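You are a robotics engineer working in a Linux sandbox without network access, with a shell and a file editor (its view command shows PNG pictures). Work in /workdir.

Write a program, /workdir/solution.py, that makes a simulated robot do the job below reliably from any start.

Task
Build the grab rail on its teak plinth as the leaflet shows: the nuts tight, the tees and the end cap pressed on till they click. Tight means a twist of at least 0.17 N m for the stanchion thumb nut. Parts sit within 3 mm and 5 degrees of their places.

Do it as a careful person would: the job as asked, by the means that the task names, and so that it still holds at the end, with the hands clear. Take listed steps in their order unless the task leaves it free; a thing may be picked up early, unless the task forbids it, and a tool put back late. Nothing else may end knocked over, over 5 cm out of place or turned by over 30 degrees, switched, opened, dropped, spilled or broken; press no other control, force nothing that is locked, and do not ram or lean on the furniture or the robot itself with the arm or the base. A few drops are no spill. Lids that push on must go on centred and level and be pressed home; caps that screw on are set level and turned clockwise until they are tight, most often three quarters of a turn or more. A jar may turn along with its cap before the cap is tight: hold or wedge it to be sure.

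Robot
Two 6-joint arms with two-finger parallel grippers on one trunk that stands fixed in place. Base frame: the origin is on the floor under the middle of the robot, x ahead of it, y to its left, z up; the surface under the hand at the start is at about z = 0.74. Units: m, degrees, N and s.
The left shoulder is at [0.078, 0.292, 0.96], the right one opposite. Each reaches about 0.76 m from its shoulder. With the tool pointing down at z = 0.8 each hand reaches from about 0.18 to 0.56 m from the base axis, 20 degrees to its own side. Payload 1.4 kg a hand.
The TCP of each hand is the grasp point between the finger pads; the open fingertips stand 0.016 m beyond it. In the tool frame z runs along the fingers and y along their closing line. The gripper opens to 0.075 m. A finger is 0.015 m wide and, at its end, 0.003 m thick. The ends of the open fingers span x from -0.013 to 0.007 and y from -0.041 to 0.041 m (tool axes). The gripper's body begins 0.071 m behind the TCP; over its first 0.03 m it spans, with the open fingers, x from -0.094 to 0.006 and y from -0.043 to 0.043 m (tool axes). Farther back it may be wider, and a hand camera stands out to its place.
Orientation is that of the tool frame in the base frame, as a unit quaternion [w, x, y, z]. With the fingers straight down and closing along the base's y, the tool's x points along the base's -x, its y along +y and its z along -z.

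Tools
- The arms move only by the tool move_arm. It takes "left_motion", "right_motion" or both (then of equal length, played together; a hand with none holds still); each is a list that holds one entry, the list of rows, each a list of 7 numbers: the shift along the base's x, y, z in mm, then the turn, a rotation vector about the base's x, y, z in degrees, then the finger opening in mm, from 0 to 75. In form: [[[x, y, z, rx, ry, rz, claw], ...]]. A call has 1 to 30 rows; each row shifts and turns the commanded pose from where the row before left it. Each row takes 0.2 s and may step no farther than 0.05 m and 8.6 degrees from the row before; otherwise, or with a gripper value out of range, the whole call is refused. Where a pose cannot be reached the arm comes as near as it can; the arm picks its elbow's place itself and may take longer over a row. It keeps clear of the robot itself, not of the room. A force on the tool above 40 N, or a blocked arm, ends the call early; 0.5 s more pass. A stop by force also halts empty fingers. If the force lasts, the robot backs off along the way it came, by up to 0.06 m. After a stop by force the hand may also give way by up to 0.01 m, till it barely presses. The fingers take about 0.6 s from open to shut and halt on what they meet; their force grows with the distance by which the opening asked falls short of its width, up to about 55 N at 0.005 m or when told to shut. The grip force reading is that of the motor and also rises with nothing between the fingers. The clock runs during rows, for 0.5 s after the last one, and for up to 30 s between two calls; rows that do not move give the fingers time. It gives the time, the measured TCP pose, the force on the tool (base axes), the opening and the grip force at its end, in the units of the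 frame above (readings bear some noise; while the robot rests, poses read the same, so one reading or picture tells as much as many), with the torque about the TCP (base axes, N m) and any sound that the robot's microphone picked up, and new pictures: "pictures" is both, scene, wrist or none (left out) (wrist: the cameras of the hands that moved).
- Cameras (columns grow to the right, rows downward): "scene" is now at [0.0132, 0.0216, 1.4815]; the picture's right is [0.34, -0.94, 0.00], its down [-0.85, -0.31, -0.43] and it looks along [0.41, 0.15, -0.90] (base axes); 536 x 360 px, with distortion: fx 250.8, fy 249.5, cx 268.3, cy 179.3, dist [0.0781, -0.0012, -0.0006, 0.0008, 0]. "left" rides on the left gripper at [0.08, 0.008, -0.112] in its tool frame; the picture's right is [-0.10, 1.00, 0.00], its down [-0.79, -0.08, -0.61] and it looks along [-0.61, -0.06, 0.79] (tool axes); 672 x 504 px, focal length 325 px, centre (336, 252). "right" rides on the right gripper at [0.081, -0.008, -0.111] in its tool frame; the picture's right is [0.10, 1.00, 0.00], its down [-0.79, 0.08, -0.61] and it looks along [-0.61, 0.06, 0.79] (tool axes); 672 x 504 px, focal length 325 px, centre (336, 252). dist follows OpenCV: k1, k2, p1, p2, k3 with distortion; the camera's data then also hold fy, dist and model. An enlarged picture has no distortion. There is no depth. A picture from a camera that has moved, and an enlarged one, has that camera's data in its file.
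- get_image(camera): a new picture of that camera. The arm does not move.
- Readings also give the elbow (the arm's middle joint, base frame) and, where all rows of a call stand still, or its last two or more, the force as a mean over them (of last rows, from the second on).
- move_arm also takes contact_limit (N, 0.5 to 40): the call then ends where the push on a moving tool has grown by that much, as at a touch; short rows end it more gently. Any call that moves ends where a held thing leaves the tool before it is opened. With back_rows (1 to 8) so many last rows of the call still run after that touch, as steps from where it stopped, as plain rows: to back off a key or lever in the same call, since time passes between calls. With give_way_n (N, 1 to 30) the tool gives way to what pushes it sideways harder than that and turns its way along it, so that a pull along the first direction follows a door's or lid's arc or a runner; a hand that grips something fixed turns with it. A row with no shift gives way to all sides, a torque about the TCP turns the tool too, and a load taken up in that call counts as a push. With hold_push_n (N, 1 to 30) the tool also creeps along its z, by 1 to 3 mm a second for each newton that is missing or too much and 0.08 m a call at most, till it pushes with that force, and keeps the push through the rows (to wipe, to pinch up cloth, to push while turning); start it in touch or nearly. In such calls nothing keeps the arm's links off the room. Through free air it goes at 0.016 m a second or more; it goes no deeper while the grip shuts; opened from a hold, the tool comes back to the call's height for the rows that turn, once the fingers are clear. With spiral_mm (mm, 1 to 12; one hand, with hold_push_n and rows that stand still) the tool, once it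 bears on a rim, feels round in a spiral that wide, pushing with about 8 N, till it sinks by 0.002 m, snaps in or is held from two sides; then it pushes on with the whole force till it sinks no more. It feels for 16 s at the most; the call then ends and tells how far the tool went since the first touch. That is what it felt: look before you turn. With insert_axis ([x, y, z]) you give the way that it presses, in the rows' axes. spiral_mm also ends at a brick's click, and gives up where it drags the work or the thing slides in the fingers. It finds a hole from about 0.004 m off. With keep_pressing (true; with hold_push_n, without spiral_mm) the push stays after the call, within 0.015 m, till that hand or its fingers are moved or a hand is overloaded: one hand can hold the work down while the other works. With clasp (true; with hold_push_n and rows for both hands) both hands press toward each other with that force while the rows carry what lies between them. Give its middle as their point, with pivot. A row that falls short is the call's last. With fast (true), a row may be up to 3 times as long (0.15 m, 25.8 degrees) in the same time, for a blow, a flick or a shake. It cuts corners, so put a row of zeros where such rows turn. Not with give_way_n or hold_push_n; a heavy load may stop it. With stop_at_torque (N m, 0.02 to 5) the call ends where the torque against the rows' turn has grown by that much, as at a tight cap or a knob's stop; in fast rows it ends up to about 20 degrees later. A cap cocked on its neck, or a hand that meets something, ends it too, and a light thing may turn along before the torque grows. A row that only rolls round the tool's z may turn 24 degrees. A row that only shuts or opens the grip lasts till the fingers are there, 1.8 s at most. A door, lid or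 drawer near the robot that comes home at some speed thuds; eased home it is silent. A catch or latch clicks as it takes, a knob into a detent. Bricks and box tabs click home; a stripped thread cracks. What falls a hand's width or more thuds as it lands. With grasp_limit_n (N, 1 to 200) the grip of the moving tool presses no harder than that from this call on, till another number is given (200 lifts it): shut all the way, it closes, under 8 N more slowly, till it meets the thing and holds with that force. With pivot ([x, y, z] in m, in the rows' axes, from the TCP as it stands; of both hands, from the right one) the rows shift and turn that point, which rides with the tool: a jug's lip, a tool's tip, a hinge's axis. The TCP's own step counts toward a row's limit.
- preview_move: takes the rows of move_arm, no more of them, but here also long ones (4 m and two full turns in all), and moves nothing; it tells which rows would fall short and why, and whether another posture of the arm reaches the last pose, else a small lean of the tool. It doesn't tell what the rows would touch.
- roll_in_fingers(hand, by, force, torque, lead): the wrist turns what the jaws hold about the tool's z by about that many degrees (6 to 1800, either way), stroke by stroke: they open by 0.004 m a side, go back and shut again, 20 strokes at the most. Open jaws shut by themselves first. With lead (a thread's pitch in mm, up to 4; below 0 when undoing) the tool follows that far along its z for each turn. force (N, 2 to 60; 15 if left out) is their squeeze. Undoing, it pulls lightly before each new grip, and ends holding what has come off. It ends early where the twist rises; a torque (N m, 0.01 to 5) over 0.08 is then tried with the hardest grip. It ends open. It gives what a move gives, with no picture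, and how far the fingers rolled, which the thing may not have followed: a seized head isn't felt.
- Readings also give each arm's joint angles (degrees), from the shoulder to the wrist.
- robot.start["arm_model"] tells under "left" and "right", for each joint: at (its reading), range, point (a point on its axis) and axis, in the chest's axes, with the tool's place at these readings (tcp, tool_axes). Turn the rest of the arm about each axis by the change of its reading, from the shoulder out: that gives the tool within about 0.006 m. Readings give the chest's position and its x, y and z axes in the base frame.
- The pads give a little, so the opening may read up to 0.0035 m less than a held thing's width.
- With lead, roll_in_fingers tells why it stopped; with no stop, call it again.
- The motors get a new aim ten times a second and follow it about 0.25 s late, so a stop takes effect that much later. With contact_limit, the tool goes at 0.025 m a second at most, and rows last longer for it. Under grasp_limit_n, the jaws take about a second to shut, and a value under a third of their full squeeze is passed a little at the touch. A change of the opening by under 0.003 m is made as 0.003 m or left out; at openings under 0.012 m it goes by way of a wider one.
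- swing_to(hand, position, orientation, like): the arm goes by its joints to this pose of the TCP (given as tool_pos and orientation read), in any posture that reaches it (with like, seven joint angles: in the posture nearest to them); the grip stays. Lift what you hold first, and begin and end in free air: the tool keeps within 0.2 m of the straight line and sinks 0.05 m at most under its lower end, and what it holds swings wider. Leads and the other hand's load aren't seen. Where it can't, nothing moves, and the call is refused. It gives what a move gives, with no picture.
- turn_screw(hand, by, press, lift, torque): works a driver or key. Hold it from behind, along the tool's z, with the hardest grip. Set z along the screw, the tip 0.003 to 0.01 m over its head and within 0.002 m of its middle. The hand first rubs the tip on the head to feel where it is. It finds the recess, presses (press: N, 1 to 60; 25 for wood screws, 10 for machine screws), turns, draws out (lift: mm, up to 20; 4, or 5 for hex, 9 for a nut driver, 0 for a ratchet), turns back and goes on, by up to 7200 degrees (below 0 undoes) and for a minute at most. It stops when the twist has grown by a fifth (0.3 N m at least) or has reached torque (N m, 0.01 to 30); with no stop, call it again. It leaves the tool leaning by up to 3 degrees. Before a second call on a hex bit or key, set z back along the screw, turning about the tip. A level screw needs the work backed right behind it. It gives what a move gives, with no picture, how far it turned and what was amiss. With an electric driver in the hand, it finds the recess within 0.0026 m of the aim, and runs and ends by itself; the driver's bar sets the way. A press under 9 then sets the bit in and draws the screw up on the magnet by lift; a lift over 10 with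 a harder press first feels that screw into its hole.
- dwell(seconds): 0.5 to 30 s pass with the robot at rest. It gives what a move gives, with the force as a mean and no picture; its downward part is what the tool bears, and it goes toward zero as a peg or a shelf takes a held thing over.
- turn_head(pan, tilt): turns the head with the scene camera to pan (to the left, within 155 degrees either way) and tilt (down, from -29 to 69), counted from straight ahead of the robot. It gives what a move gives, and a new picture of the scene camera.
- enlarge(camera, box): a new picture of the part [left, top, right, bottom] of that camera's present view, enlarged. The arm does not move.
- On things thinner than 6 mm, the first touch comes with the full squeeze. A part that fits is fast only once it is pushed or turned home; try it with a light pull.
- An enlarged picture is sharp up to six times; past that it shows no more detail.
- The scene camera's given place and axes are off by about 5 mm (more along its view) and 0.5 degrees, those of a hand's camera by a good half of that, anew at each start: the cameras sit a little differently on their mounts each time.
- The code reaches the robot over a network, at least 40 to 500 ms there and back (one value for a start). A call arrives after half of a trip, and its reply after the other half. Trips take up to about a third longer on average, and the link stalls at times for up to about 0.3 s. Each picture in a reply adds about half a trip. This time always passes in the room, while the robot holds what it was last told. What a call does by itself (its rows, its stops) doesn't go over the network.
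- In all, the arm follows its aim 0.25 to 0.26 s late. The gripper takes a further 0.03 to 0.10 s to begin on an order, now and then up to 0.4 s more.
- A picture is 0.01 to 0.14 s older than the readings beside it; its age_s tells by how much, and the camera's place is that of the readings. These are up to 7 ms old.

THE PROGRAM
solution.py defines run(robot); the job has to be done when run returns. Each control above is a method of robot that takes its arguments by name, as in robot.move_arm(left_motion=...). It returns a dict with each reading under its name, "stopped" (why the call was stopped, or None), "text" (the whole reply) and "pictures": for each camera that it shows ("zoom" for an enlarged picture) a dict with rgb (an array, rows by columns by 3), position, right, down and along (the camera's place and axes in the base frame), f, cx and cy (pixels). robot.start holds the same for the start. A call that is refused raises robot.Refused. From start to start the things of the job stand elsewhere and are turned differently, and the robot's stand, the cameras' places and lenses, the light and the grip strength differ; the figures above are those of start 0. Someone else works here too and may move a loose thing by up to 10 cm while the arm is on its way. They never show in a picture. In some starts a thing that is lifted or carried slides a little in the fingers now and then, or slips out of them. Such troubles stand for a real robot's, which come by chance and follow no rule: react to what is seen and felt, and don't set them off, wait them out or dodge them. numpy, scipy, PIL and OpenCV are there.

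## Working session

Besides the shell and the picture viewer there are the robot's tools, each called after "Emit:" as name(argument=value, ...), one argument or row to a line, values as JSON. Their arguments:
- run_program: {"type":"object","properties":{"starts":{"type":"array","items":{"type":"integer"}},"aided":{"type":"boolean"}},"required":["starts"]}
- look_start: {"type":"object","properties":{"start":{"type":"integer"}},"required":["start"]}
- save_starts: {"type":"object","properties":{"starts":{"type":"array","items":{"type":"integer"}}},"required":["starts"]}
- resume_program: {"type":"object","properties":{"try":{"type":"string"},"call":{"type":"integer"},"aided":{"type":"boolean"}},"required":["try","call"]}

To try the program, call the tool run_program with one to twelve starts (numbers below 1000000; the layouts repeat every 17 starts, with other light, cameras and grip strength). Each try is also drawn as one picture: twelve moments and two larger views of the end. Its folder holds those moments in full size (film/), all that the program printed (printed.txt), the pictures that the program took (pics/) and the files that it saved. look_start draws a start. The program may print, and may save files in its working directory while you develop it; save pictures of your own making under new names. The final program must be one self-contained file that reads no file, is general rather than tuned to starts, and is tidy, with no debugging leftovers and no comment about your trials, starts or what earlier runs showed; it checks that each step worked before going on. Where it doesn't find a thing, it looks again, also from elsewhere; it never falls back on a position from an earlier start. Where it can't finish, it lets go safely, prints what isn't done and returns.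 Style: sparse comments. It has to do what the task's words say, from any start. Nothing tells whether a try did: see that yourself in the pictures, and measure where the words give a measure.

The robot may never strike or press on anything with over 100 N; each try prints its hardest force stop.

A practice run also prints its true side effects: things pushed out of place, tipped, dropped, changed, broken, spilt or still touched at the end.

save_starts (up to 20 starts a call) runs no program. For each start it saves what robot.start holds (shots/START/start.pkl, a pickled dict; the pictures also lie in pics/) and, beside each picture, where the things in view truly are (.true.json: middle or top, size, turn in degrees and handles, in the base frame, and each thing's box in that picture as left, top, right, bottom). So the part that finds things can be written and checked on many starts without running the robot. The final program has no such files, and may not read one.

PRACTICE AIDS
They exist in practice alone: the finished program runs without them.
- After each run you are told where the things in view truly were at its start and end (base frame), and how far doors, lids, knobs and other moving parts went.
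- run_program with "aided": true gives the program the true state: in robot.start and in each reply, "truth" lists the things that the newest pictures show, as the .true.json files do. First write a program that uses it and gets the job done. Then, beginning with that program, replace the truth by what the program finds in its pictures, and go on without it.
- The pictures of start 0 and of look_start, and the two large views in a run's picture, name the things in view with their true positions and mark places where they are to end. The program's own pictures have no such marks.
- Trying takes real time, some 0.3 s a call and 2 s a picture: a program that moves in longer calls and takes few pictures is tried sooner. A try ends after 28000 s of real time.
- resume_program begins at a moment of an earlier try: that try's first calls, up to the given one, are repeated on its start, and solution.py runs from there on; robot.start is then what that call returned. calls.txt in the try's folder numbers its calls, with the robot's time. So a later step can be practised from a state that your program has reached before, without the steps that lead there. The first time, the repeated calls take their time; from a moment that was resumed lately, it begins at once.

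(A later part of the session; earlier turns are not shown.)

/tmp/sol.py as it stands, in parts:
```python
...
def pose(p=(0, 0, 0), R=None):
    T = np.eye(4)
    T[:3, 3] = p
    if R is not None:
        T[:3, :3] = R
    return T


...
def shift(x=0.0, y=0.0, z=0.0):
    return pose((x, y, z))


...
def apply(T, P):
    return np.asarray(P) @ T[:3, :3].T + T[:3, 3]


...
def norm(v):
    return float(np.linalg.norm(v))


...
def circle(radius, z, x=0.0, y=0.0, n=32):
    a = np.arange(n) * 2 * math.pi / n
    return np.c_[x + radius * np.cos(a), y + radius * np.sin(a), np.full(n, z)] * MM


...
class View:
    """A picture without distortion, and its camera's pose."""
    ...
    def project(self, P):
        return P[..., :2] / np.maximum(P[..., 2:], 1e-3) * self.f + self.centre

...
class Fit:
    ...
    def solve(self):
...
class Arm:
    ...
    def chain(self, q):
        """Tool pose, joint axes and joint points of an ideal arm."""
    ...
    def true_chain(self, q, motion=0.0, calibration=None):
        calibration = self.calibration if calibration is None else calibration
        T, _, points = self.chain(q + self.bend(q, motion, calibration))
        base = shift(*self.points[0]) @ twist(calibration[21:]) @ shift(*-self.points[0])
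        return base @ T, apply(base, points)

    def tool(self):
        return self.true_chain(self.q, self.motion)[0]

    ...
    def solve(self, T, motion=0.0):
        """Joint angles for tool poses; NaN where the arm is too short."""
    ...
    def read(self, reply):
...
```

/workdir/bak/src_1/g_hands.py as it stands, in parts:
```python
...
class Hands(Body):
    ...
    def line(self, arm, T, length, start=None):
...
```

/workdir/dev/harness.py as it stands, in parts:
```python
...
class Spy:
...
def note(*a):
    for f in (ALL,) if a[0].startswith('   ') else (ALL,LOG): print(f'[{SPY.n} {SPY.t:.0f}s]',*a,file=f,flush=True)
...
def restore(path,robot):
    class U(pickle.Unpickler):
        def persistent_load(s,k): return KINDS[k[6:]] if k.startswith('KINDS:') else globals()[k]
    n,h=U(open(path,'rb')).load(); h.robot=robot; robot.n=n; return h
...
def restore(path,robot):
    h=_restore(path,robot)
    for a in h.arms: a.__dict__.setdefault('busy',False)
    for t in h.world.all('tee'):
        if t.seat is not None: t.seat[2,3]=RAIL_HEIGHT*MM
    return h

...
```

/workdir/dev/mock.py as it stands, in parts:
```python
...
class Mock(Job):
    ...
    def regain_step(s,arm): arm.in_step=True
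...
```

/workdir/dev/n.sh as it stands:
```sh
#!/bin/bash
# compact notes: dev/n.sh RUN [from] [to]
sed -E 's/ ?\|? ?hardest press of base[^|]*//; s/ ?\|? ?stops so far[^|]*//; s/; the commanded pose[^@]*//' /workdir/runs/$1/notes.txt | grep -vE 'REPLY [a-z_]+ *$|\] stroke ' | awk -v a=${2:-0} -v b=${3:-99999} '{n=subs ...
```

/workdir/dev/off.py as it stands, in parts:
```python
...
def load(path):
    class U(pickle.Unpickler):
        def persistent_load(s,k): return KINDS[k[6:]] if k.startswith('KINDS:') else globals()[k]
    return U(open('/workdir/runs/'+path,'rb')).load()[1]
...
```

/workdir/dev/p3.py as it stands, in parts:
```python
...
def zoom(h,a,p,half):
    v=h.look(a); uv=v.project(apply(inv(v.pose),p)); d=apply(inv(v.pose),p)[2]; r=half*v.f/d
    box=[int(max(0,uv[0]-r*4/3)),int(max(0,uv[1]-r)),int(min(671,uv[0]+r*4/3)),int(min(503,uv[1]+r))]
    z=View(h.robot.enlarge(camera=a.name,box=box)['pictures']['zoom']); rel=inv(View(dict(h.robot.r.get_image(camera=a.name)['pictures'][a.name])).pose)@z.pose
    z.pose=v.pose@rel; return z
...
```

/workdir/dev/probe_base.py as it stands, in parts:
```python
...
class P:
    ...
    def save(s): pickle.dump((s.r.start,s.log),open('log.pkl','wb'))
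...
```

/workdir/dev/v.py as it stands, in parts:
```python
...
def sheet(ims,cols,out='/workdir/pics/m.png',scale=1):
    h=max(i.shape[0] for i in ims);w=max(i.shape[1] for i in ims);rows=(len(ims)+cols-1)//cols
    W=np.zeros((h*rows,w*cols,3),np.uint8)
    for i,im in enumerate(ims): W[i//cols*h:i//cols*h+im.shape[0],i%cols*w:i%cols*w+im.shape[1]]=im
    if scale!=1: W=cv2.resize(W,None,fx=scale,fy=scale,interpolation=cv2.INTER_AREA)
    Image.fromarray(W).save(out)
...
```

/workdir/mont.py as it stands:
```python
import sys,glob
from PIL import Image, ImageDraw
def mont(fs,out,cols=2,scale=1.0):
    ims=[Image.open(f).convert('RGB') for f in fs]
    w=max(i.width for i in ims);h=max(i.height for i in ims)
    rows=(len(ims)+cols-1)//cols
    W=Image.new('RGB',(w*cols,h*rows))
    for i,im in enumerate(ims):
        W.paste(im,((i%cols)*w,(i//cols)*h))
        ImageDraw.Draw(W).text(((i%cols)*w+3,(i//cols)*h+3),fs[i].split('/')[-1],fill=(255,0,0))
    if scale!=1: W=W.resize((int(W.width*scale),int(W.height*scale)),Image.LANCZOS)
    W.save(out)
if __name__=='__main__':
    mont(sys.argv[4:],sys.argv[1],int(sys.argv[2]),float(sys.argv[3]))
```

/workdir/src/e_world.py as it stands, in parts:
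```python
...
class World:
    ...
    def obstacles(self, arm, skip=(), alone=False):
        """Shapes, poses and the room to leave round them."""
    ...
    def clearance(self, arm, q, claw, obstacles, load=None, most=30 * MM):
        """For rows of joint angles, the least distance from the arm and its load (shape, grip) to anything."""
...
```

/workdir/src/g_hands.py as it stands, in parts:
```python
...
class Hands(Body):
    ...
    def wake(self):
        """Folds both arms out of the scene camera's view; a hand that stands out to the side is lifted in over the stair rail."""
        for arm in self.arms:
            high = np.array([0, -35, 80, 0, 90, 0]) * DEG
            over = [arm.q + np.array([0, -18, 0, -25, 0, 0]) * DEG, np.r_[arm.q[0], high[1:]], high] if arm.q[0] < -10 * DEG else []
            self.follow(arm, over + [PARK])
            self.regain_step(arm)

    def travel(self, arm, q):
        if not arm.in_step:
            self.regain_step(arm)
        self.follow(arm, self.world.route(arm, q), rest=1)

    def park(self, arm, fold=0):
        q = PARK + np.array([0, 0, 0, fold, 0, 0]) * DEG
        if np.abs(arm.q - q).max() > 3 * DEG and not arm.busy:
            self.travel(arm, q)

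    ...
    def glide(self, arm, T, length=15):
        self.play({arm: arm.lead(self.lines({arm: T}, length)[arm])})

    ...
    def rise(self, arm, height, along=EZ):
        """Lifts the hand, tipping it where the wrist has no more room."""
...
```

```bash
cd /workdir && grep -n '^l tee' runs/049_start8/lag.txt | cut -c1-70; ls runs/049_start8/pics | grep -E '^(44|48|52|57)' | tr '\n' ' '; cat dev/v.py | head -40; grep -E '^\[(44[3-9]|57[2-7]) ' runs/049_start8/all.txt | cut -c1-160
```

```text
41:l tee 1 -33.315 24.315 156.949 -50.811 44.943 -32.599 1.0 1.0 -1.0 
44:l tee 1 -33.985 23.901 157.049 -49.929 44.893 -32.506 1.0 1.0 -1.0 
48:l tee 1 8.773 30.026 159.972 -58.298 131.928 26.498 1.0 1.0 -1.0 -1
50:l tee 1 23.293 10.399 115.602 49.816 92.879 22.12 1.0 1.0 1.0 -1.0 
51:l tee 2 23.416 11.045 114.845 50.309 93.467 22.333 1.0 1.0 1.0 -1.0
58:l tee 1 63.201 48.741 102.687 -17.306 125.799 26.579 1.0 1.0 -1.0 -
447_left.json 447_left.png 488_left.json 488_left.png 521_scene.json 521_scene.png 522_zoom.json 522_zoom.png 523_zoom.json 523_zoom.png 524_zoom.json 524_zoom.png 525_zoom.json 525_zoom.png 526_zoom.json 526_zoom.png 527_zoom.json 527_zoom.png 529_left.json 529_left.png 570_left.json 570_left.png 572_left.json 572_left.png 577_left.json 577_left.png import sys,pickle,json,glob,time
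for _f in sorted(glob.glob('/workdir/src/*.py')): exec(compile(open(_f).read(),_f,'exec'))
from PIL import Image
np.set_printoptions(precision=2,suppress=True,linewidth=220)
def draw(fit,s=1,im=None):
    v=fit.view
    if im is None: im=cv2.resize(v.rgb.astype(np.uint8),None,fx=s,fy=s,interpolation=cv2.INTER_CUBIC)
    uv=v.project(apply(fit.seen,fit.points)); e=fit.errors(fit.x)
    for p,nn,ee,ww in zip(uv,fit.normals,e,fit.weight):
        a=(p+.5)*s-.5; ok=ww>.3 and abs(ee)<2*fit.scale
        cv2.circle(im,tuple((a*16).astype(int)),16,(0,255,0) if ok else (255,0,255),-1,cv2.LINE_AA,4)
    return im
def sheet(ims,cols,out='/workdir/pics/m.png',scale=1):
    h=max(i.shape[0] for i in ims);w=max(i.shape[1] for i in ims);rows=(len(ims)+cols-1)//cols
    W=np.zeros((h*rows,w*cols,3),np.uint8)
    for i,im in enumerate(ims): W[i//cols*h:i//cols*h+im.shape[0],i%cols*w:i%cols*w+im.shape[1]]=im
    if scale!=1: W=cv2.resize(W,None,fx=scale,fy=scale,interpolation=cv2.INTER_AREA)
    Image.fromarray(W).save(out)
def plot(series,w=300,h=220,lines=True,title=''):
    im=np.full((h,w,3),255,np.uint8); S=[(np.arange(len(s)),np.asarray(s)) if not isinstance(s,tuple) else s for s in series]
    X=np.concatenate([s[0] for s in S]);Y=np.concatenate([s[1] for s in S]);x0,x1,y0,y1=X.min(),X.max()+1e-9,Y.min(),Y.max()+1e-9
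    f=lambda x,y:(int(35+(x-x0)/(x1-x0)*(w-42)),int(h-15-(y-y0)/(y1-y0)*(h-25)))
    for y in np.linspace(y0,y1,5): cv2.line(im,f(x0,y),f(x1,y),(225,)*3);cv2.putText(im,'%.2f'%y,(0,f(x0,y)[1]+3),0,.33,(0,0,0))
    for x in np.linspace(x0,x1,4): cv2.putText(im,'%.2f'%x,(min(f(x,y0)[0]-10,w-32),h-3),0,.33,(0,0,0))
    for (xs,ys),c in zip(S,[(0,0,0),(0,0,255),(255,0,0),(0,160,0),(200,0,200),(200,140,0)]):
        P=[f(x,y) for x,y in zip(xs,ys)]
        for p in P: cv2.circle(im,p,2,c,-1)
        if lines: cv2.polylines(im,[np.array(P)],False,c)
    cv2.putText(im,title,(40,12),0,.4,(0,0,0)); return im
[445 951s]    fit tee share 0.61 n 58 [-0.9  0.6  1.8] [ 0.  -0.8  0.6]
[445 951s]    fit tee share 0.61 n 46 [3.5 0.7 2.6] [ 0.  -0.   0.3]
[445 951s]    fit tee share 0.54 n 38 [ 3.  -0.1  3.2] [-0.   5.  -0.2]
[445 951s]    fit tee share 0.55 n 54 [5.6 0.3 1.6] [-0.1  2.2  1.9]
[445 951s]    fit tee share 0.54 n 38 [ 2.3  0.9 -0.1] [-0.1 -1.6  3.1]
[445 951s]    fit tee share 0.53 n 36 [ 1.   0.9 -0.2] [ 0.  -0.7  0.8]
[445 951s]    fit tee share 0.65 n 54 [ 0.9 -1.3  4.8] [-0.   5.8 -0.7]
[445 951s]    fit tee share 0.66 n 54 [0.2 0.5 1.3] [0.  0.4 0.7]
[445 951s]    fit tee share 0.61 n 40 [-0.9  0.   2.9] [0.  3.8 0.1]
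[445 951s]    fit tee share 0.62 n 52 [1.4 1.1 0. ] [0.  5.8 2. ]
[445 951s]    fit tee share 0.60 n 46 [-0.9  0.6  1.9] [0.  1.6 0.3]
[445 951s]    fit tee share 0.49 n 36 [-1.6  0.7  3.1] [-0.   4.9  0.9]
[445 951s]    fit tee share 0.57 n 59 [1.  0.5 0.2] [0.  2.1 1.1]
[445 951s]    fit tee share 0.54 n 48 [-2.1  1.3 -1. ] [-0.1 -0.5  2.8]
[445 951s]    fit tee share 0.52 n 37 [-3.3  0.6  0.4] [-0.   2.5  2.8]
[445 951s]    fit tee share 0.50 n 47 [-0.1  0.3 -1.8] [-0.1  3.1  2.4]
[445 951s]    fit tee share 0.36 n 29 [0.1 0.8 2.1] [-0.  -1.4  1.1]
[445 951s]    fit tee share 0.39 n 33 [1.2 0.6 0.5] [-0.  -0.7  0.9]
[445 951s]    fit tee share 0.38 n 35 [-0.8  0.8  2.7] [-0.   6.3  1.2]
[445 951s]    fit tee share 0.41 n 41 [3.9 0.3 1.6] [-0.  -1.3  0.7]
[445 951s]    fit tee share 0.43 n 42 [3.  0.4 2.4] [-0.  -0.3  0.8]
[445 951s]    fit tee share 0.58 n 61 [-3.8  0.5 -0.7] [0.1 2.  1. ]
[445 951s]    fit tee share 0.40 n 39 [ 3.   0.4 -2.5] [-0.1 -4.7  1. ]
[445 951s]    fit tee share 0.43 n 42 [ 2.1  0.3 -2.3] [-0.  -0.7  0.8]
[445 951s]    fit tee share 0.31 n 33 [-0.5  0.5  1.6] [-0.   0.   1.1]
[445 951s]    fit tee share 0.34 n 30 [-1.5  0.4 -1.8] [0.  0.5 0.8]
[445 951s]    fit tee share 0.38 n 33 [-2.9  0.7 -0. ] [-0.1 -0.4  0.9]
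[445 951s]    fit tee share 0.33 n 34 [-1.6  0.5 -1.7] [0.  1.  0.8]
[448 960s]    fit tee share 0.39 n 25 [-1.1 -0.8 -0.7] [ 0.1  0.1 -0.8]
[448 960s]    fit tee share 0.39 n 31 [ 2.1 -0.7  0.6] [ 0.1  1.2 -2.7]
[448 960s]    fit tee share 0.43 n 27 [ 2.7 -1.3  1.2] [-0.   1.4  4.2]
[448 960s]    fit tee share 0.50 n 40 [ 1.8  0.  -1. ] [ 0.1  1.5 -1.3]
[448 960s]    fit tee share 0.38 n 29 [-0.9  0.3 -0.6] [ 0.   0.6 -1.6]
[448 960s]    fit tee share 0.40 n 26 [0.5 0.5 0.5] [ 0.   0.3 -1.9]
[448 960s]    fit tee share 0.67 n 56 [ 4.9 -0.1 -2.3] [ 0.1  5.5 -1. ]
[449 962s] REPLY move_arm the left forearm leant on something, up to 17 N | stops so far: 1 | stopped in row 2 (left hand): the arm was blocked (forearm on some
[449 962s] TROUBLE set_tee Stopped stopped in row 2 (left hand): the arm was blocked (forearm on something outside); the commanded pose is now the measured one 
[572 1183s] REPLY move_arm hardest press of base, trunk or arm so far: 43 N | stops so far: 3, the hardest at 40 N
[573 1184s] REPLY move_arm hardest press of base, trunk or arm so far: 43 N | stops so far: 3, the hardest at 40 N
[574 1184s]    fit tee share 0.63 n 50 [-0.6  0.7  0. ] [-0.1 -0.7 -0. ]
[574 1184s]    fit tee share 0.60 n 49 [4.3 0.7 0.2] [ 0.  -1.4 -0.2]
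[574 1184s]    fit tee share 0.53 n 42 [3.8 0.4 0.2] [ 0.   3.  -0.7]
[574 1184s]    fit tee share 0.48 n 42 [2.8 0.5 2. ] [-0.  -3.3  1.1]
[574 1184s]    fit tee share 0.63 n 41 [ 0.6 -0.3  5.2] [ 0.1  0.6 -2.2]
[574 1184s]    fit tee share 0.48 n 33 [ 1.9 -0.4  0.3] [ 0.   2.7 -1.1]
[574 1184s]    fit tee share 0.34 n 28 [1.1 0.  1. ] [-0.  -0.8  0.7]
[574 1184s]    fit tee share 0.70 n 47 [ 0.4 -0.7  1.4] [ 0.   1.8 -1.2]
[574 1184s]    fit tee share 0.73 n 47 [-0.2 -1.5  2.2] [ 0.   4.5 -1.2]
[574 1184s]    fit tee share 0.71 n 56 [ 1.5 -0.6  0.5] [ 0.  -2.5 -0.1]
[574 1184s]    fit tee share 0.62 n 51 [-0.6  0.7  0. ] [-0.  -1.3 -0.1]
[574 1184s]    fit tee share 0.58 n 45 [-1.   0.5  0.6] [ 0.1  3.6 -0.6]
[574 1184s]    fit tee share 0.47 n 44 [-0.9  0.6  0.3] [-0.1 -2.1  1.8]
[574 1184s]    fit tee share 0.49 n 34 [-3.  -0.3  1.7] [ 0.   0.3 -0.6]
[574 1184s]    fit tee share 0.48 n 33 [-2.8 -0.3  0.5] [ 0.   2.6 -1.2]
[574 1184s]    fit tee share 0.64 n 53 [-3.1 -0.3  3.5] [ 0.  -1.1  0.5]
[574 1184s]    fit tee share 0.41 n 32 [ 1.1 -0.8  1.6] [-0.   0.  -0.1]
[574 1184s]    fit tee share 0.39 n 31 [ 1.8 -1.   0.6] [ 0.   0.7 -0.1]
[574 1184s]    fit tee share 0.64 n 52 [-3.  -0.5 -0.8] [-0.  -2.1  0.2]
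[574 1184s]    fit tee share 0.38 n 36 [1.3 0.7 5.2] [-0.1 -0.6  0.2]
[574 1184s]    fit tee share 0.36 n 34 [2.8 0.5 3.6] [-0.  -0.5  0.1]
[574 1184s]    fit tee share 0.44 n 45 [-4.4  0.4 -1.1] [-0.2  0.2  3.6]
[574 1184s]    fit tee share 0.38 n 35 [0.4 0.6 1.3] [0.  0.7 0.1]
[574 1184s]    fit tee share 0.40 n 38 [1.2 0.5 0.2] [ 0.1  1.  -0.1]
[574 1184s]    fit tee share 0.33 n 35 [-0.4  0.6  1.9] [-0.1 -1.2  0.6]
[574 1184s]    fit tee share 0.33 n 28 [-1.9 -0.1 -0.8] [0.  0.7 0.1]
[574 1184s]    fit tee share 0.38 n 32 [-2.3 -0.7 -0.1] [ 0.   0.5 -0.3]
[574 1184s]    fit tee share 0.34 n 34 [-0.9  0.5 -1.9] [0.1 0.1 0.5]
[575 1190s] REPLY move_arm hardest press of base, trunk or arm so far: 43 N | stops so far: 3, the hardest at 40 N
[576 1190s]    fit tee share 0.57 n 37 [-0.6 -0.3  1.5] [ 0.1  1.  -0.3]
[576 1190s]    fit tee share 0.45 n 29 [ 0.3 -0.9 -2.4] [ 0.  -0.2  0.9]
[576 1190s]    fit tee share 0.38 n 30 [ 0.9 -1.7 -1. ] [0.1 1.2 0.7]
[576 1190s]    fit tee share 0.73 n 60 [ 3.3  1.3 -1.2] [-0.   7.8  0.6]
[577 1192s] REPLY move_arm hardest press of base, trunk or arm so far: 43 N | stops so far: 4, the hardest at 84 N | stopped in row 4 (left hand): the force on 
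[577 1192s] TROUBLE set_tee Stopped stopped in row 4 (left hand): the force on the tool passed its limit at 84 N (the readings are from after the stop); the com
```

```bash
cd /workdir && cat > /tmp/a.py <<'E'
exec(open('/workdir/dev/off.py').read())
h=load('049_start8/ck_10.pkl'); a=h.left; w=h.world
print('corner',w.corner/MM,'offs',a.calibration[:6]/DEG,'shoulder',a.points[:2]/MM)
def fromcam(n):
    j=json.load(open(f'/workdir/runs/049_start8/pics/{n}_left.json')); j['rgb']=np.zeros((2,2,3)); T=View(j).pose@inv(a.mount)
    c=a.calibration.copy(); a.calibration=c*0; q=a.solve(T); a.calibration=c; return q
print(open('/workdir/runs/049_start8/pics/577_left.json').read()[:400])
Q=[np.array(q)*DEG for q in ([-33.3,24.3,156.9,-50.8,44.9,-32.6],[8.773,30.026,159.972,-58.298,131.928,26.498])]
import os
for f in sorted(os.listdir('/workdir/runs/049_start8/pics')):
    if f.endswith('left.json') and 440<int(f[:3])<640: print(f,np.round(fromcam(f[:3])/DEG))
for q in Q:
    T,P=a.true_chain(q); print(np.round(q/DEG),'tool',T[:3,3]/MM,'\n',P/MM)
    for o in w.obstacles(a)[:3]: print('  clear',w.clearance(a,q,48,[o],most=.1)/MM)
E
python3 /tmp/a.py; ls runs/049_start8/fits | tr '\n' ' ' | grep -oE '0(44|48|52|57|71)[0-9].jpg' | tr '\n' ' '
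```

```text
corner [171.48 442.89] offs [ 1.27 -0.86 -0.03 -3.05  0.68  0.85] shoulder [[ 59.9  300.   919.  ]
 [ 79.85 299.97 959.9 ]]
{"position": [0.3499, 0.3889, 0.9142], "right": [0.9884, 0.0967, -0.1177], "down": [0.1118, -0.9853, 0.1295], "along": [-0.1035, -0.1411, -0.9846], "f": 325.2, "cx": 336.0, "cy": 252.0, "age_s": 0.033}
447_left.json [ 56.  45.  84.  55.  89. -16.]
461_left.json [ 56.  45.  84.  55.  89. -15.]
475_left.json [ 56.  45.  85.  54.  89. -16.]
488_left.json [ 59.  38.  87.  58.  89. -48.]
490_left.json [ 13.  27. 116.  50. 118. -73.]
492_left.json [ 13.  26. 117.  47. 119. -78.]
494_left.json [  8.  35. 119.  36. 119. -79.]
498_left.json [  4.  36. 121.  31. 119. -83.]
501_left.json [-29.  24. 151. -41.  49. -29.]
514_left.json [ -1. -55. 138.  10.  89.  -0.]
529_left.json [ 11.  40.  94.  71. 110. -43.]
531_left.json [ 10.  44.  88.  74. 110. -41.]
533_left.json [  7.  45.  98.  61. 111. -45.]
537_left.json [  4.  46. 104.  54. 113. -48.]
539_left.json [-32.  21. 156. -39.  47. -34.]
553_left.json [  1. -54. 139.   9.  91.  -0.]
568_left.json [ 13.  32. 120.  45. 116. -64.]
570_left.json [ 13.  34. 116.  47. 117. -63.]
572_left.json [ 12.  35. 118.  43. 117. -65.]
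577_left.json [  8.  36. 121.  37. 118. -69.]
580_left.json [-33.  21. 156. -39.  46. -34.]
594_left.json [  0. -54. 138.   9.  91.  -0.]
619_left.json [ 14.  31. 120.  45. 117. -64.]
621_left.json [ 16.  37. 114.  49. 120. -60.]
623_left.json [ 14.  39. 116.  46. 121. -62.]
627_left.json [ 10.  39. 119.  39. 122. -66.]
629_left.json [  8.  14. 155. -13. 140.  53.]
[-33.  24. 157. -51.  45. -33.] tool [387.38 388.74 798.81] 
 [[  58.41  300.69  918.74]
 [  75.18  311.22  959.71]
 [ 164.77  367.7  1201.55]
 [ 213.3   397.6   955.89]
 [ 283.44  441.42  942.14]
 [ 293.05  418.28  895.43]]
  clear [8.89]
  clear [16.46]
  clear [10.29]
[  9.  30. 160. -58. 132.  26.] tool [378.16 342.94 776.08] 
 [[  58.41  300.69  918.74]
 [  77.89  297.16  959.72]
 [ 205.31  274.32 1189.82]
 [ 223.98  271.3   938.33]
 [ 305.09  256.92  922.77]
 [ 304.8   281.2   875.65]]
  clear [-1.92]
  clear [-1.92]
  clear [-1.92]
0441.jpg 0445.jpg 0448.jpg 0480.jpg 0484.jpg 0486.jpg 0524.jpg 0527.jpg 0570.jpg 0574.jpg 0576.jpg 0712.jpg 
```

```bash
cd /workdir && cat > solution.py <<'E'
import glob,traceback
for _f in sorted(glob.glob('/workdir/src/*.py'))+['/workdir/dev/harness.py']: exec(compile(open(_f).read(),_f,'exec'))
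def run(robot):
    global SPY
    SPY=robot=Spy(robot); h=Job(robot); h.wake()
    g=restore('/workdir/runs/049_start8/ck_1.pkl',robot); a=h.left
    for x,y in zip(h.arms,g.arms): x.calibration=y.calibration
    h.world.things=[t for t in g.world.things if t.name not in('tee','nut','pad')]; h.world.corner=g.world.corner
    def shot(name,pan,tilt):
        Image.fromarray(robot.turn_head(pan=pan,tilt=tilt)['pictures']['scene']['rgb']).save(name+'.png')
        Image.fromarray(robot.enlarge(camera='scene',box=[134,90,402,270])['pictures']['zoom']['rgb']).save(name+'z.png')
    shot('free',65,45)
    for name,q in (('A',[-32,21,156,-39,47,-34]),('B',[8,14,155,-13,140,53])):
        a.claw=40; q=np.array(q)*DEG; T=a.true_chain(q)[0]
        h.world.things=[t for t in h.world.things if t.name!='stanchion']
        h.travel(a,a.solve(shift(z=50*MM)@T))
        for z in list(range(40,0,-10))+list(range(0,-30,-3)):
            try: h.glide(a,shift(z=z*MM)@T,3)
            except Exception as e: note('EXC',e); break
            note('at',name,z,a.q/DEG,a.tool()[:3,3]/MM,a.force)
            if 'leant' in robot.last['text'] or norm(a.force)>18: break
        shot(name,65,50)
        h.regain_step(a); h.rise(a,60*MM)
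    h.park(a)
E
```

```text
(no output)
```

Emit:
run_program(
  starts=[8],
  aided=true,
)

```text
start 8: the program ran to its end; ended at 62 s after 41 calls; force stops 0; side effects: none; picture: runs/050_start8/film.png
truly, at the start (base frame, m): teak plinth middle [0.319, 0.079, 0.763], turned -90.0 degrees; stanchion pad middle [0.328, 0.295, 0.744], turned -71.0 degrees; rail stanchion middle [0.446, 0.351, 0.773], turned -7.0 degrees; stanchion pad middle [0.274, -0.116, 0.744], turned -94.0 degrees; rail stanchion middle [0.277, -0.188, 0.773], turned -96.0 degrees; leather grip middle [0.491, 0.075, 0.769], turned -180.0 degrees; grab rail tube middle [0.433, 0.083, 0.764], turned -180.0 degrees; tee fitting middle [0.365, 0.404, 0.755], turned 2.0 degrees; tee fitting middle [0.382, -0.117, 0.755], turned -25.0 degrees; stanchion thumb nut middle [0.509, 0.221, 0.747], turned 136.0 degrees; stanchion thumb nut middle [0.531, 0.299, 0.747], turned -172.0 degrees; stanchion thumb nut middle [0.468, -0.172, 0.747], turned -165.0 degrees; stanchion thumb nut middle [0.456, -0.225, 0.747], turned -169.0 degrees; rail end cap middle [0.404, -0.222, 0.753], turned -78.0 degrees; tube rest middle [0.462, 0.075, 0.755], turned -90.0 degrees; blue vinyl bolster middle [0.325, -0.368, 0.759], turned 0.0 degrees
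truly, at the end (base frame, m): teak plinth middle [0.319, 0.079, 0.763], turned -90.0 degrees; stanchion pad middle [0.328, 0.295, 0.744], turned -71.0 degrees; rail stanchion middle [0.446, 0.351, 0.773], turned -7.0 degrees; stanchion pad middle [0.274, -0.116, 0.744], turned -94.0 degrees; rail stanchion middle [0.277, -0.188, 0.773], turned -96.0 degrees; leather grip middle [0.491, 0.075, 0.769], turned -180.0 degrees; grab rail tube middle [0.433, 0.083, 0.764], turned -180.0 degrees; tee fitting middle [0.365, 0.404, 0.755], turned 2.0 degrees; tee fitting middle [0.382, -0.117, 0.755], turned -25.0 degrees; stanchion thumb nut middle [0.509, 0.221, 0.747], turned 136.0 degrees; stanchion thumb nut middle [0.531, 0.299, 0.747], turned -172.0 degrees; stanchion thumb nut middle [0.468, -0.172, 0.747], turned -165.0 degrees; stanchion thumb nut middle [0.456, -0.225, 0.747], turned -169.0 degrees; rail end cap middle [0.404, -0.222, 0.753], turned -78.0 degrees; white vinyl pleat middle [0.41, -0.368, 0.756], turned 0.0 degrees
```

```bash
cd /workdir && W=150 dev/n.sh 050_start8; cd runs/050_start8; python3 ../../mont.py ../../pics/m.png 2 1.2 free.png A.png B.png Bz.png
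```

```text
[36 18s] at A 40 [-31.9   8.3 154.6 -24.3  47.1 -33.7] [370.6 376.4 827.9] [-0.2  0.6  1.9]
[37 19s] at A 30 [-32.2  11.3 155.1 -27.9  46.9 -34.2] [370.6 378.4 818.5] [0.8 0.4 2.2]
[38 20s] at A 20 [-32.   14.5 155.4 -30.6  46.9 -34.2] [369.5 375.4 807. ] [-0.8 -0.2  2.3]
[39 22s] at A 10 [-32.2  17.6 155.9 -35.3  47.2 -33.7] [370.8 379.  799.1] [-0.2  0.7  4.3]
[40 24s] at A 0 [-31.6  20.9 156.2 -38.7  47.2 -34. ] [370.8 376.4 789.1] [-0.5  1.6  2.9]
[41 24s] at A -3 [-31.9  21.6 155.9 -39.3  47.1 -33.9] [372.3 377.1 787.7] [-2.5 -2.   1.9]
[42 26s] at A -6 [-32.   23.  155.9 -40.6  47.  -33.9] [371.7 376.8 783.5] [-0.1 -0.1  3. ]
[43 26s] at A -9 [-32.   23.9 156.1 -42.5  47.  -33.9] [373.6 378.  782.7] [0.  0.1 3.1]
[44 28s] at A -12 [-32.   24.3 156.1 -43.3  47.  -33.9] [374.5 378.6 782.4] [0.6 1.2 5.8]
[45 29s] REPLY move_arm the left forearm leant on something, up to 11 N
[45 29s] at A -15 [-32.1  24.5 156.1 -43.9  47.  -34.2] [375.7 379.8 783. ] [-3.2 -3.7 11.7]
[46 30s] REPLY turn_head the left forearm leant on something, up to 13 N
[48 32s] REPLY swing_to the left forearm leant on something, up to 13 N
[49 34s] REPLY move_arm the left forearm leant on something, up to 5 N
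[51 39s] at B 40 [  7.8   2.7 152.5   1.  140.2  53.2] [328.6 364.9 830.9] [ 0.8 -1.8  2.2]
[52 41s] at B 30 [  8.3   5.4 153.3  -2.1 140.   53. ] [328.  362.9 820.2] [1.  0.4 0.9]
[53 42s] at B 20 [  7.8   8.1 154.   -5.8 140.   53.2] [328.2 364.5 810.8] [ 2.5 -3.1  0.8]
[54 43s] at B 10 [  8.2  10.9 154.5  -8.9 140.2  52.9] [327.9 363.5 801.8] [-0.5  1.2  2.6]
[55 45s] at B 0 [  7.7  14.  155.3 -13.  139.8  53.1] [327.9 364.1 791.1] [-0.2 -0.1  1. ]
[56 46s] at B -3 [  8.   15.  155.3 -14.  139.9  52.8] [327.7 364.4 788.2] [-0.3  1.1  1.9]
[57 47s] at B -6 [  8.   16.  155.2 -15.6 139.9  52.8] [331.1 363.8 786.4] [ 0.9 -0.6  1.3]
[58 48s] at B -9 [  8.   16.8 155.7 -16.5 139.9  52.9] [327.8 364.3 782.5] [ 0.7 -0.9  3.6]
[59 49s] at B -12 [  8.2  18.  155.6 -17.2 140.   53.1] [327.7 363.5 779. ] [-1.3  2.   2.3]
[60 50s] at B -15 [  7.9  19.1 155.2 -18.  140.1  52.9] [329.6 363.4 776.5] [-2.1 -0.2  1.6]
[61 51s] at B -18 [  7.9  20.2 155.4 -18.8 139.9  53.3] [327.9 363.5 772.5] [ 0.6 -1.4  2.2]
[62 52s] at B -21 [  7.8  21.  155.9 -20.5 140.1  53. ] [327.2 364.  770.1] [-0.4 -2.   1.6]
[63 53s] at B -24 [  7.9  22.1 155.7 -21.4 140.   52.9] [327.9 363.9 767.2] [-2.6  0.2  2.6]
[64 54s] at B -27 [  7.9  23.  155.5 -22.  140.   53.5] [328.8 363.5 764.5] [-1.  -0.9  1.9]
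```

View /workdir/pics/m.png

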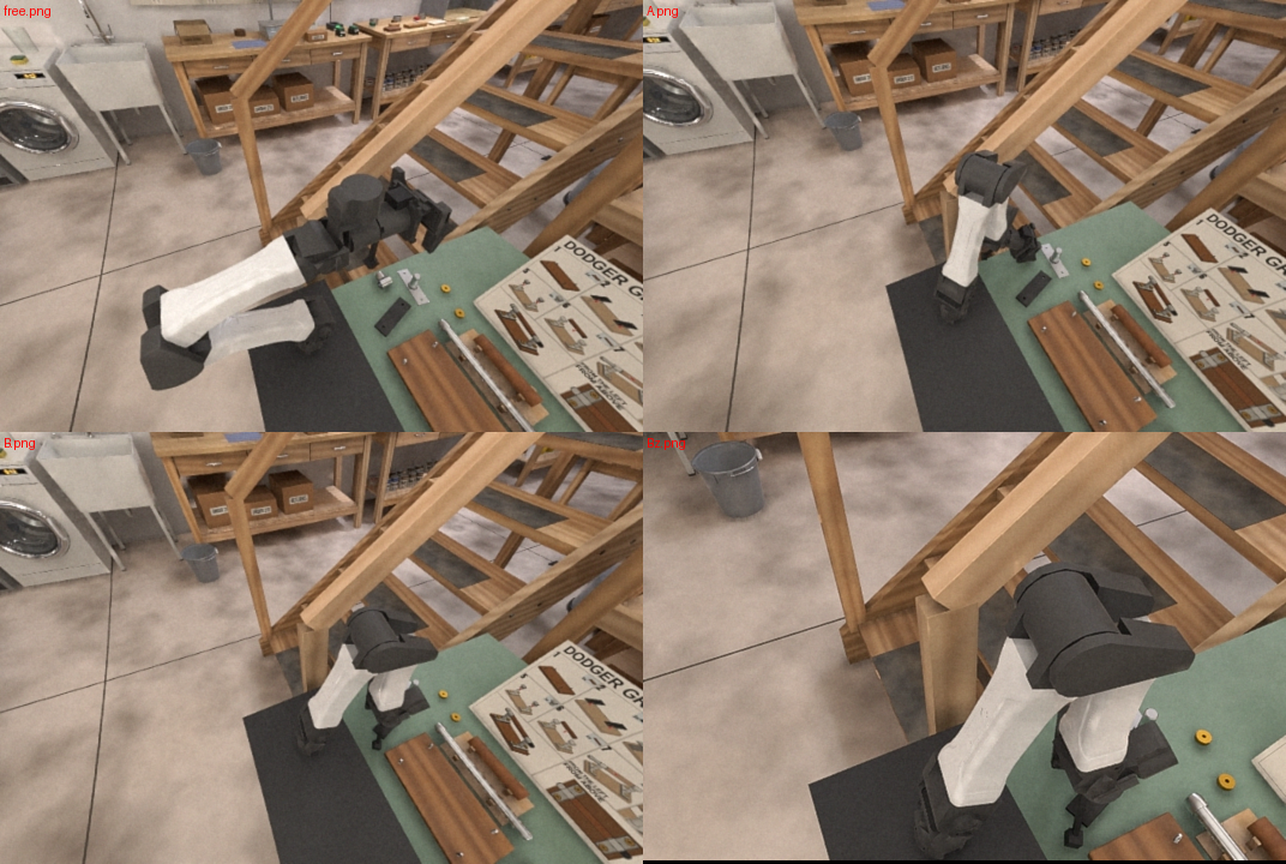

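```bash
cd /workdir && ls runs/050_start8/pics | grep json | tr '\n' ' '; cat > /tmp/a.py <<'E'
exec(open('/workdir/dev/off.py').read())
h=load('049_start8/ck_1.pkl'); a=h.left; w=h.world
print('upper',(a.points[2]-a.points[1])/MM,'fore',(a.points[3]-a.points[2])/MM,a.points/MM)
fs=sorted(glob.glob('/workdir/runs/050_start8/pics/*zoom.json')); ims=[]
for f,q in zip(fs,(PARK/DEG,[-32.1,24.5,156.1,-43.9,47,-34.2],[7.9,23,155.5,-22,140,53.5])):
    j=json.load(open(f)); j['rgb']=np.array(Image.open(f[:-4]+'png').convert('RGB')); v=View(j); im=j['rgb'].copy()
    pr=lambda P:v.project(apply(inv(v.pose),P))
    for s in STAIR.solids:
        P=s.points+(*w.corner,TABLE)
        for A,B in itertools.combinations(P,2):
            if np.sum(np.abs(A-B)>1e-4)==1 or (abs(A[1]-B[1])<1e-4 and abs((A[2]-B[2])-.77*(A[0]-B[0]))<1e-3): cv2.line(im,*[tuple(map(int,pr(X))) for X in(A,B)],(0,0,255),1)
    q=np.array(q)*DEG; T,P=a.true_chain(q); _,ax,_=a.chain(q+a.calibration[:6])
    e,k=P[2],P[3]; d=k-e; side=ax[2]; ang=math.atan2(.06,.245); u=rot(side*ang)@d/norm(d); out=-np.cross(side,u)
    print('out',out,'u',u)
    for o in (0,.03,.06,.09):
        for s in(-.04,0,.04):
            cv2.circle(im,tuple(map(int,pr(e+out*o+side*s))),2,(255,0,0) if s else (0,255,0),-1)
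    for p in P: cv2.circle(im,tuple(map(int,pr(p))),3,(255,255,0),-1)
    ims.append(im)
sheet(ims,2)
E
python3 /tmp/a.py
```

```text
000_left.json 000_right.json 000_scene.json 006_scene.json 007_zoom.json 022_scene.json 023_zoom.json 044_scene.json 045_zoom.json upper [  0.05   0.01 264.01] fore [244.97   0.04  59.93] [[  59.9   300.    919.  ]
 [  79.85  299.97  959.9 ]
 [  79.89  299.98 1223.91]
 [ 324.86  300.01 1283.84]
 [ 364.43  300.01 1209.93]
 [ 324.87  299.99 1174.64]]
out [-0.13  0.    0.99] u [ 0.99 -0.02  0.13]
out [ 0.86  0.52 -0.01] u [-0.01 -0.   -1.  ]
out [ 0.99 -0.15  0.03] u [ 0.03 -0.01 -1.  ]
```

View /workdir/pics/m.png

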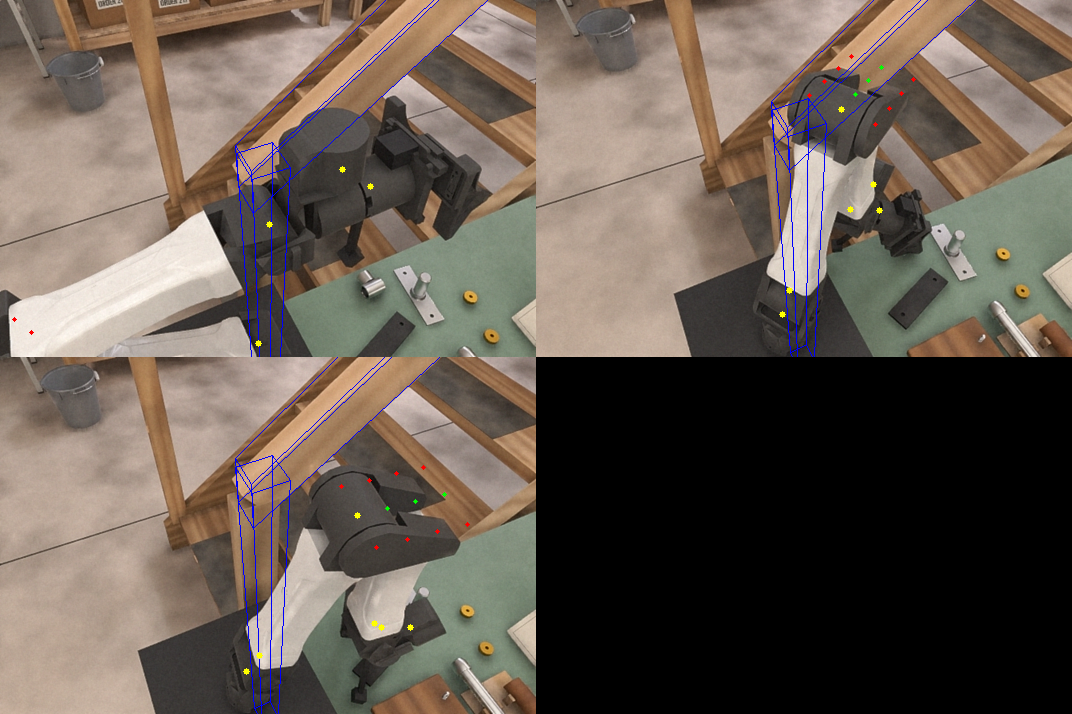

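```bash
cd /workdir/runs; ls 049_start5/fits | tr '\n' ' ' | cut -c300-; ls 049_start5/pics | grep -E '^(1[5-9]|2[0-2]).*(left|right).png' | tr '\n' ' '; python3 ../mont.py ../pics/m.png 3 0.75 049_start8/pics/{627,629,577}_left.png 049_start8/fits/0712.jpg 049_start5/fits/016[24].jpg 049_start5/fits/019[37].jpg 049_start5/fits/0064.jpg
```

```text
96.jpg 0098.jpg 0102.jpg 0105.jpg 0107.jpg 0109.jpg 0113.jpg 0115.jpg 0117.jpg 0119.jpg 0121.jpg 0123.jpg 0125.jpg 0129.jpg 0132.jpg 0134.jpg 0136.jpg 0141.jpg 0143.jpg 0145.jpg 0147.jpg 0149.jpg 0151.jpg 0153.jpg 0157.jpg 0160.jpg 0162.jpg 0164.jpg 0177.jpg 0186.jpg 0188.jpg 0190.jpg 0192.jpg 0208.jpg 0217.jpg 0226.jpg 0235.jpg 0244.jpg 0253.jpg 
151_left.png 154_right.png 157_right.png 159_right.png 164_right.png 167_right.png 169_right.png 171_right.png 173_right.png 175_right.png 178_right.png 182_right.png 185_left.png 188_left.png 190_left.png 215_left.png 217_left.png 220_left.png Traceback (most recent call last):
  File "/workdir/runs/../mont.py", line 14, in <module>
    mont(sys.argv[4:],sys.argv[1],int(sys.argv[2]),float(sys.argv[3]))
    ~~~~^^^^^^^^^^^^^^^^^^^^^^^^^^^^^^^^^^^^^^^^^^^^^^^^^^^^^^^^^^^^^^
  File "/workdir/runs/../mont.py", line 4, in mont
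    ims=[Image.open(f).convert('RGB') for f in fs]
         ~~~~~~~~~~^^^
    fp = builtins.open(filename, "rb")
FileNotFoundError: [Errno 2] No such file or directory: '049_start5/fits/019[37].jpg'
```

View /workdir/pics/m.png

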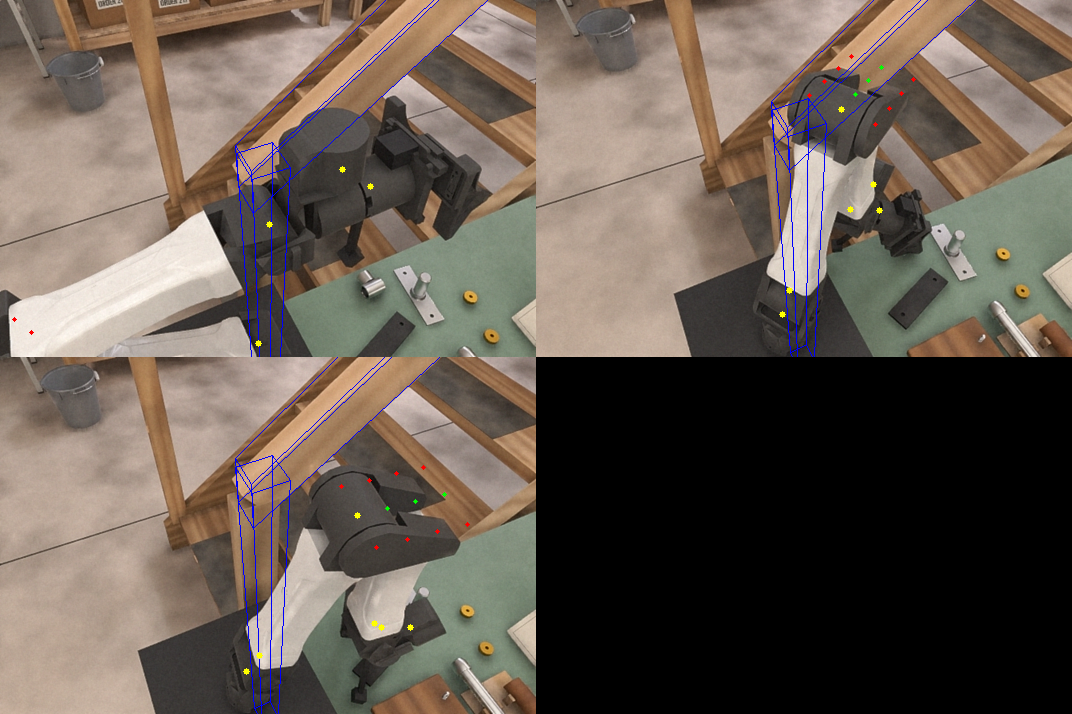

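```bash
cd /workdir/runs; python3 ../mont.py ../pics/m.png 3 0.7 049_start8/pics/{627,629}_left.png 049_start8/fits/0712.jpg 049_start5/fits/016[024].jpg 049_start5/fits/0192.jpg 049_start5/fits/0064.jpg 049_start5/fits/0177.jpg; grep -E '^\[(177|208|217) ' 049_start5/all.txt | cut -c1-120 | head -20; grep -E '^\[712 ' 049_start8/all.txt | cut -c1-120
```

```text
[177 260s]    fit plinth share 0.46 n 286 [ 0.4  1.1 -0. ] [-0.   0.   0.2]
[177 260s]    fit plinth share 0.50 n 309 [ 0.4 -1.2 -0. ] [-0.   0.  -1.8]
[177 260s]    fit plinth share 0.46 n 288 [-0.7 -2.  -0. ] [0.  0.  1.7]
[177 260s]    fit plinth share 0.09 n 55 [1.2 0.5 0. ] [-0.  0. -0.]
[177 260s]    fit plinth share 0.07 n 42 [0.6 1.8 0. ] [ 0. -0. -1.]
[177 260s]    fit plinth share 0.14 n 80 [ 0.7 -0.4 -0. ] [-0.   0.  -0.7]
[177 260s] TROUBLE fasten Missing the plinth is not to be seen @ recover>recover>survey>__init__>find_plinth 
[208 297s]    fit plinth share 0.46 n 287 [ 0.5  1.1 -0. ] [-0.   0.   0.2]
[208 297s]    fit plinth share 0.50 n 310 [ 0.4 -1.2 -0. ] [-0.   0.  -1.8]
[208 297s]    fit plinth share 0.46 n 288 [-0.7 -2.  -0. ] [0.  0.  1.7]
[208 297s]    fit plinth share 0.09 n 55 [0.9 0.1 0. ] [-0.  0.  0.]
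[208 297s]    fit plinth share 0.08 n 45 [ 0.   1.9 -0. ] [-0.   0.  -0.5]
[208 297s]    fit plinth share 0.14 n 82 [ 0.6 -0.  -0. ] [-0.   0.  -0.7]
[208 297s] TROUBLE fasten Missing the plinth is not to be seen @ recover>recover>survey>__init__>find_plinth 
[217 303s]    fit plinth share 0.46 n 285 [ 0.5  1.2 -0. ] [-0.   0.   0.2]
[217 303s]    fit plinth share 0.50 n 311 [ 0.5 -1.1 -0. ] [-0.   0.  -1.8]
[217 303s]    fit plinth share 0.48 n 300 [-0.5 -2.  -0. ] [0.  0.  1.8]
[217 303s]    fit plinth share 0.10 n 58 [ 1.  -0.4  0. ] [-0.   0.  -0.1]
[217 303s]    fit plinth share 0.07 n 43 [-0.4  0.8  0. ] [ 0.  -0.   0.3]
[217 303s]    fit plinth share 0.14 n 79 [ 0.6 -0.3 -0. ] [-0.   0.  -0.6]
[712 1434s]    fit tube share 0.26 n 24 [0.6 0.1 0. ] [0.  0.  0.1]
[712 1434s]    fit tube share 0.29 n 27 [-0.2  0.2  0. ] [ 0.   0.  -0.1]
[712 1434s] TROUBLE thread_tube Missing the tube is not where it was @ thread_tube>start_tube>bring>fetch>approach 
```

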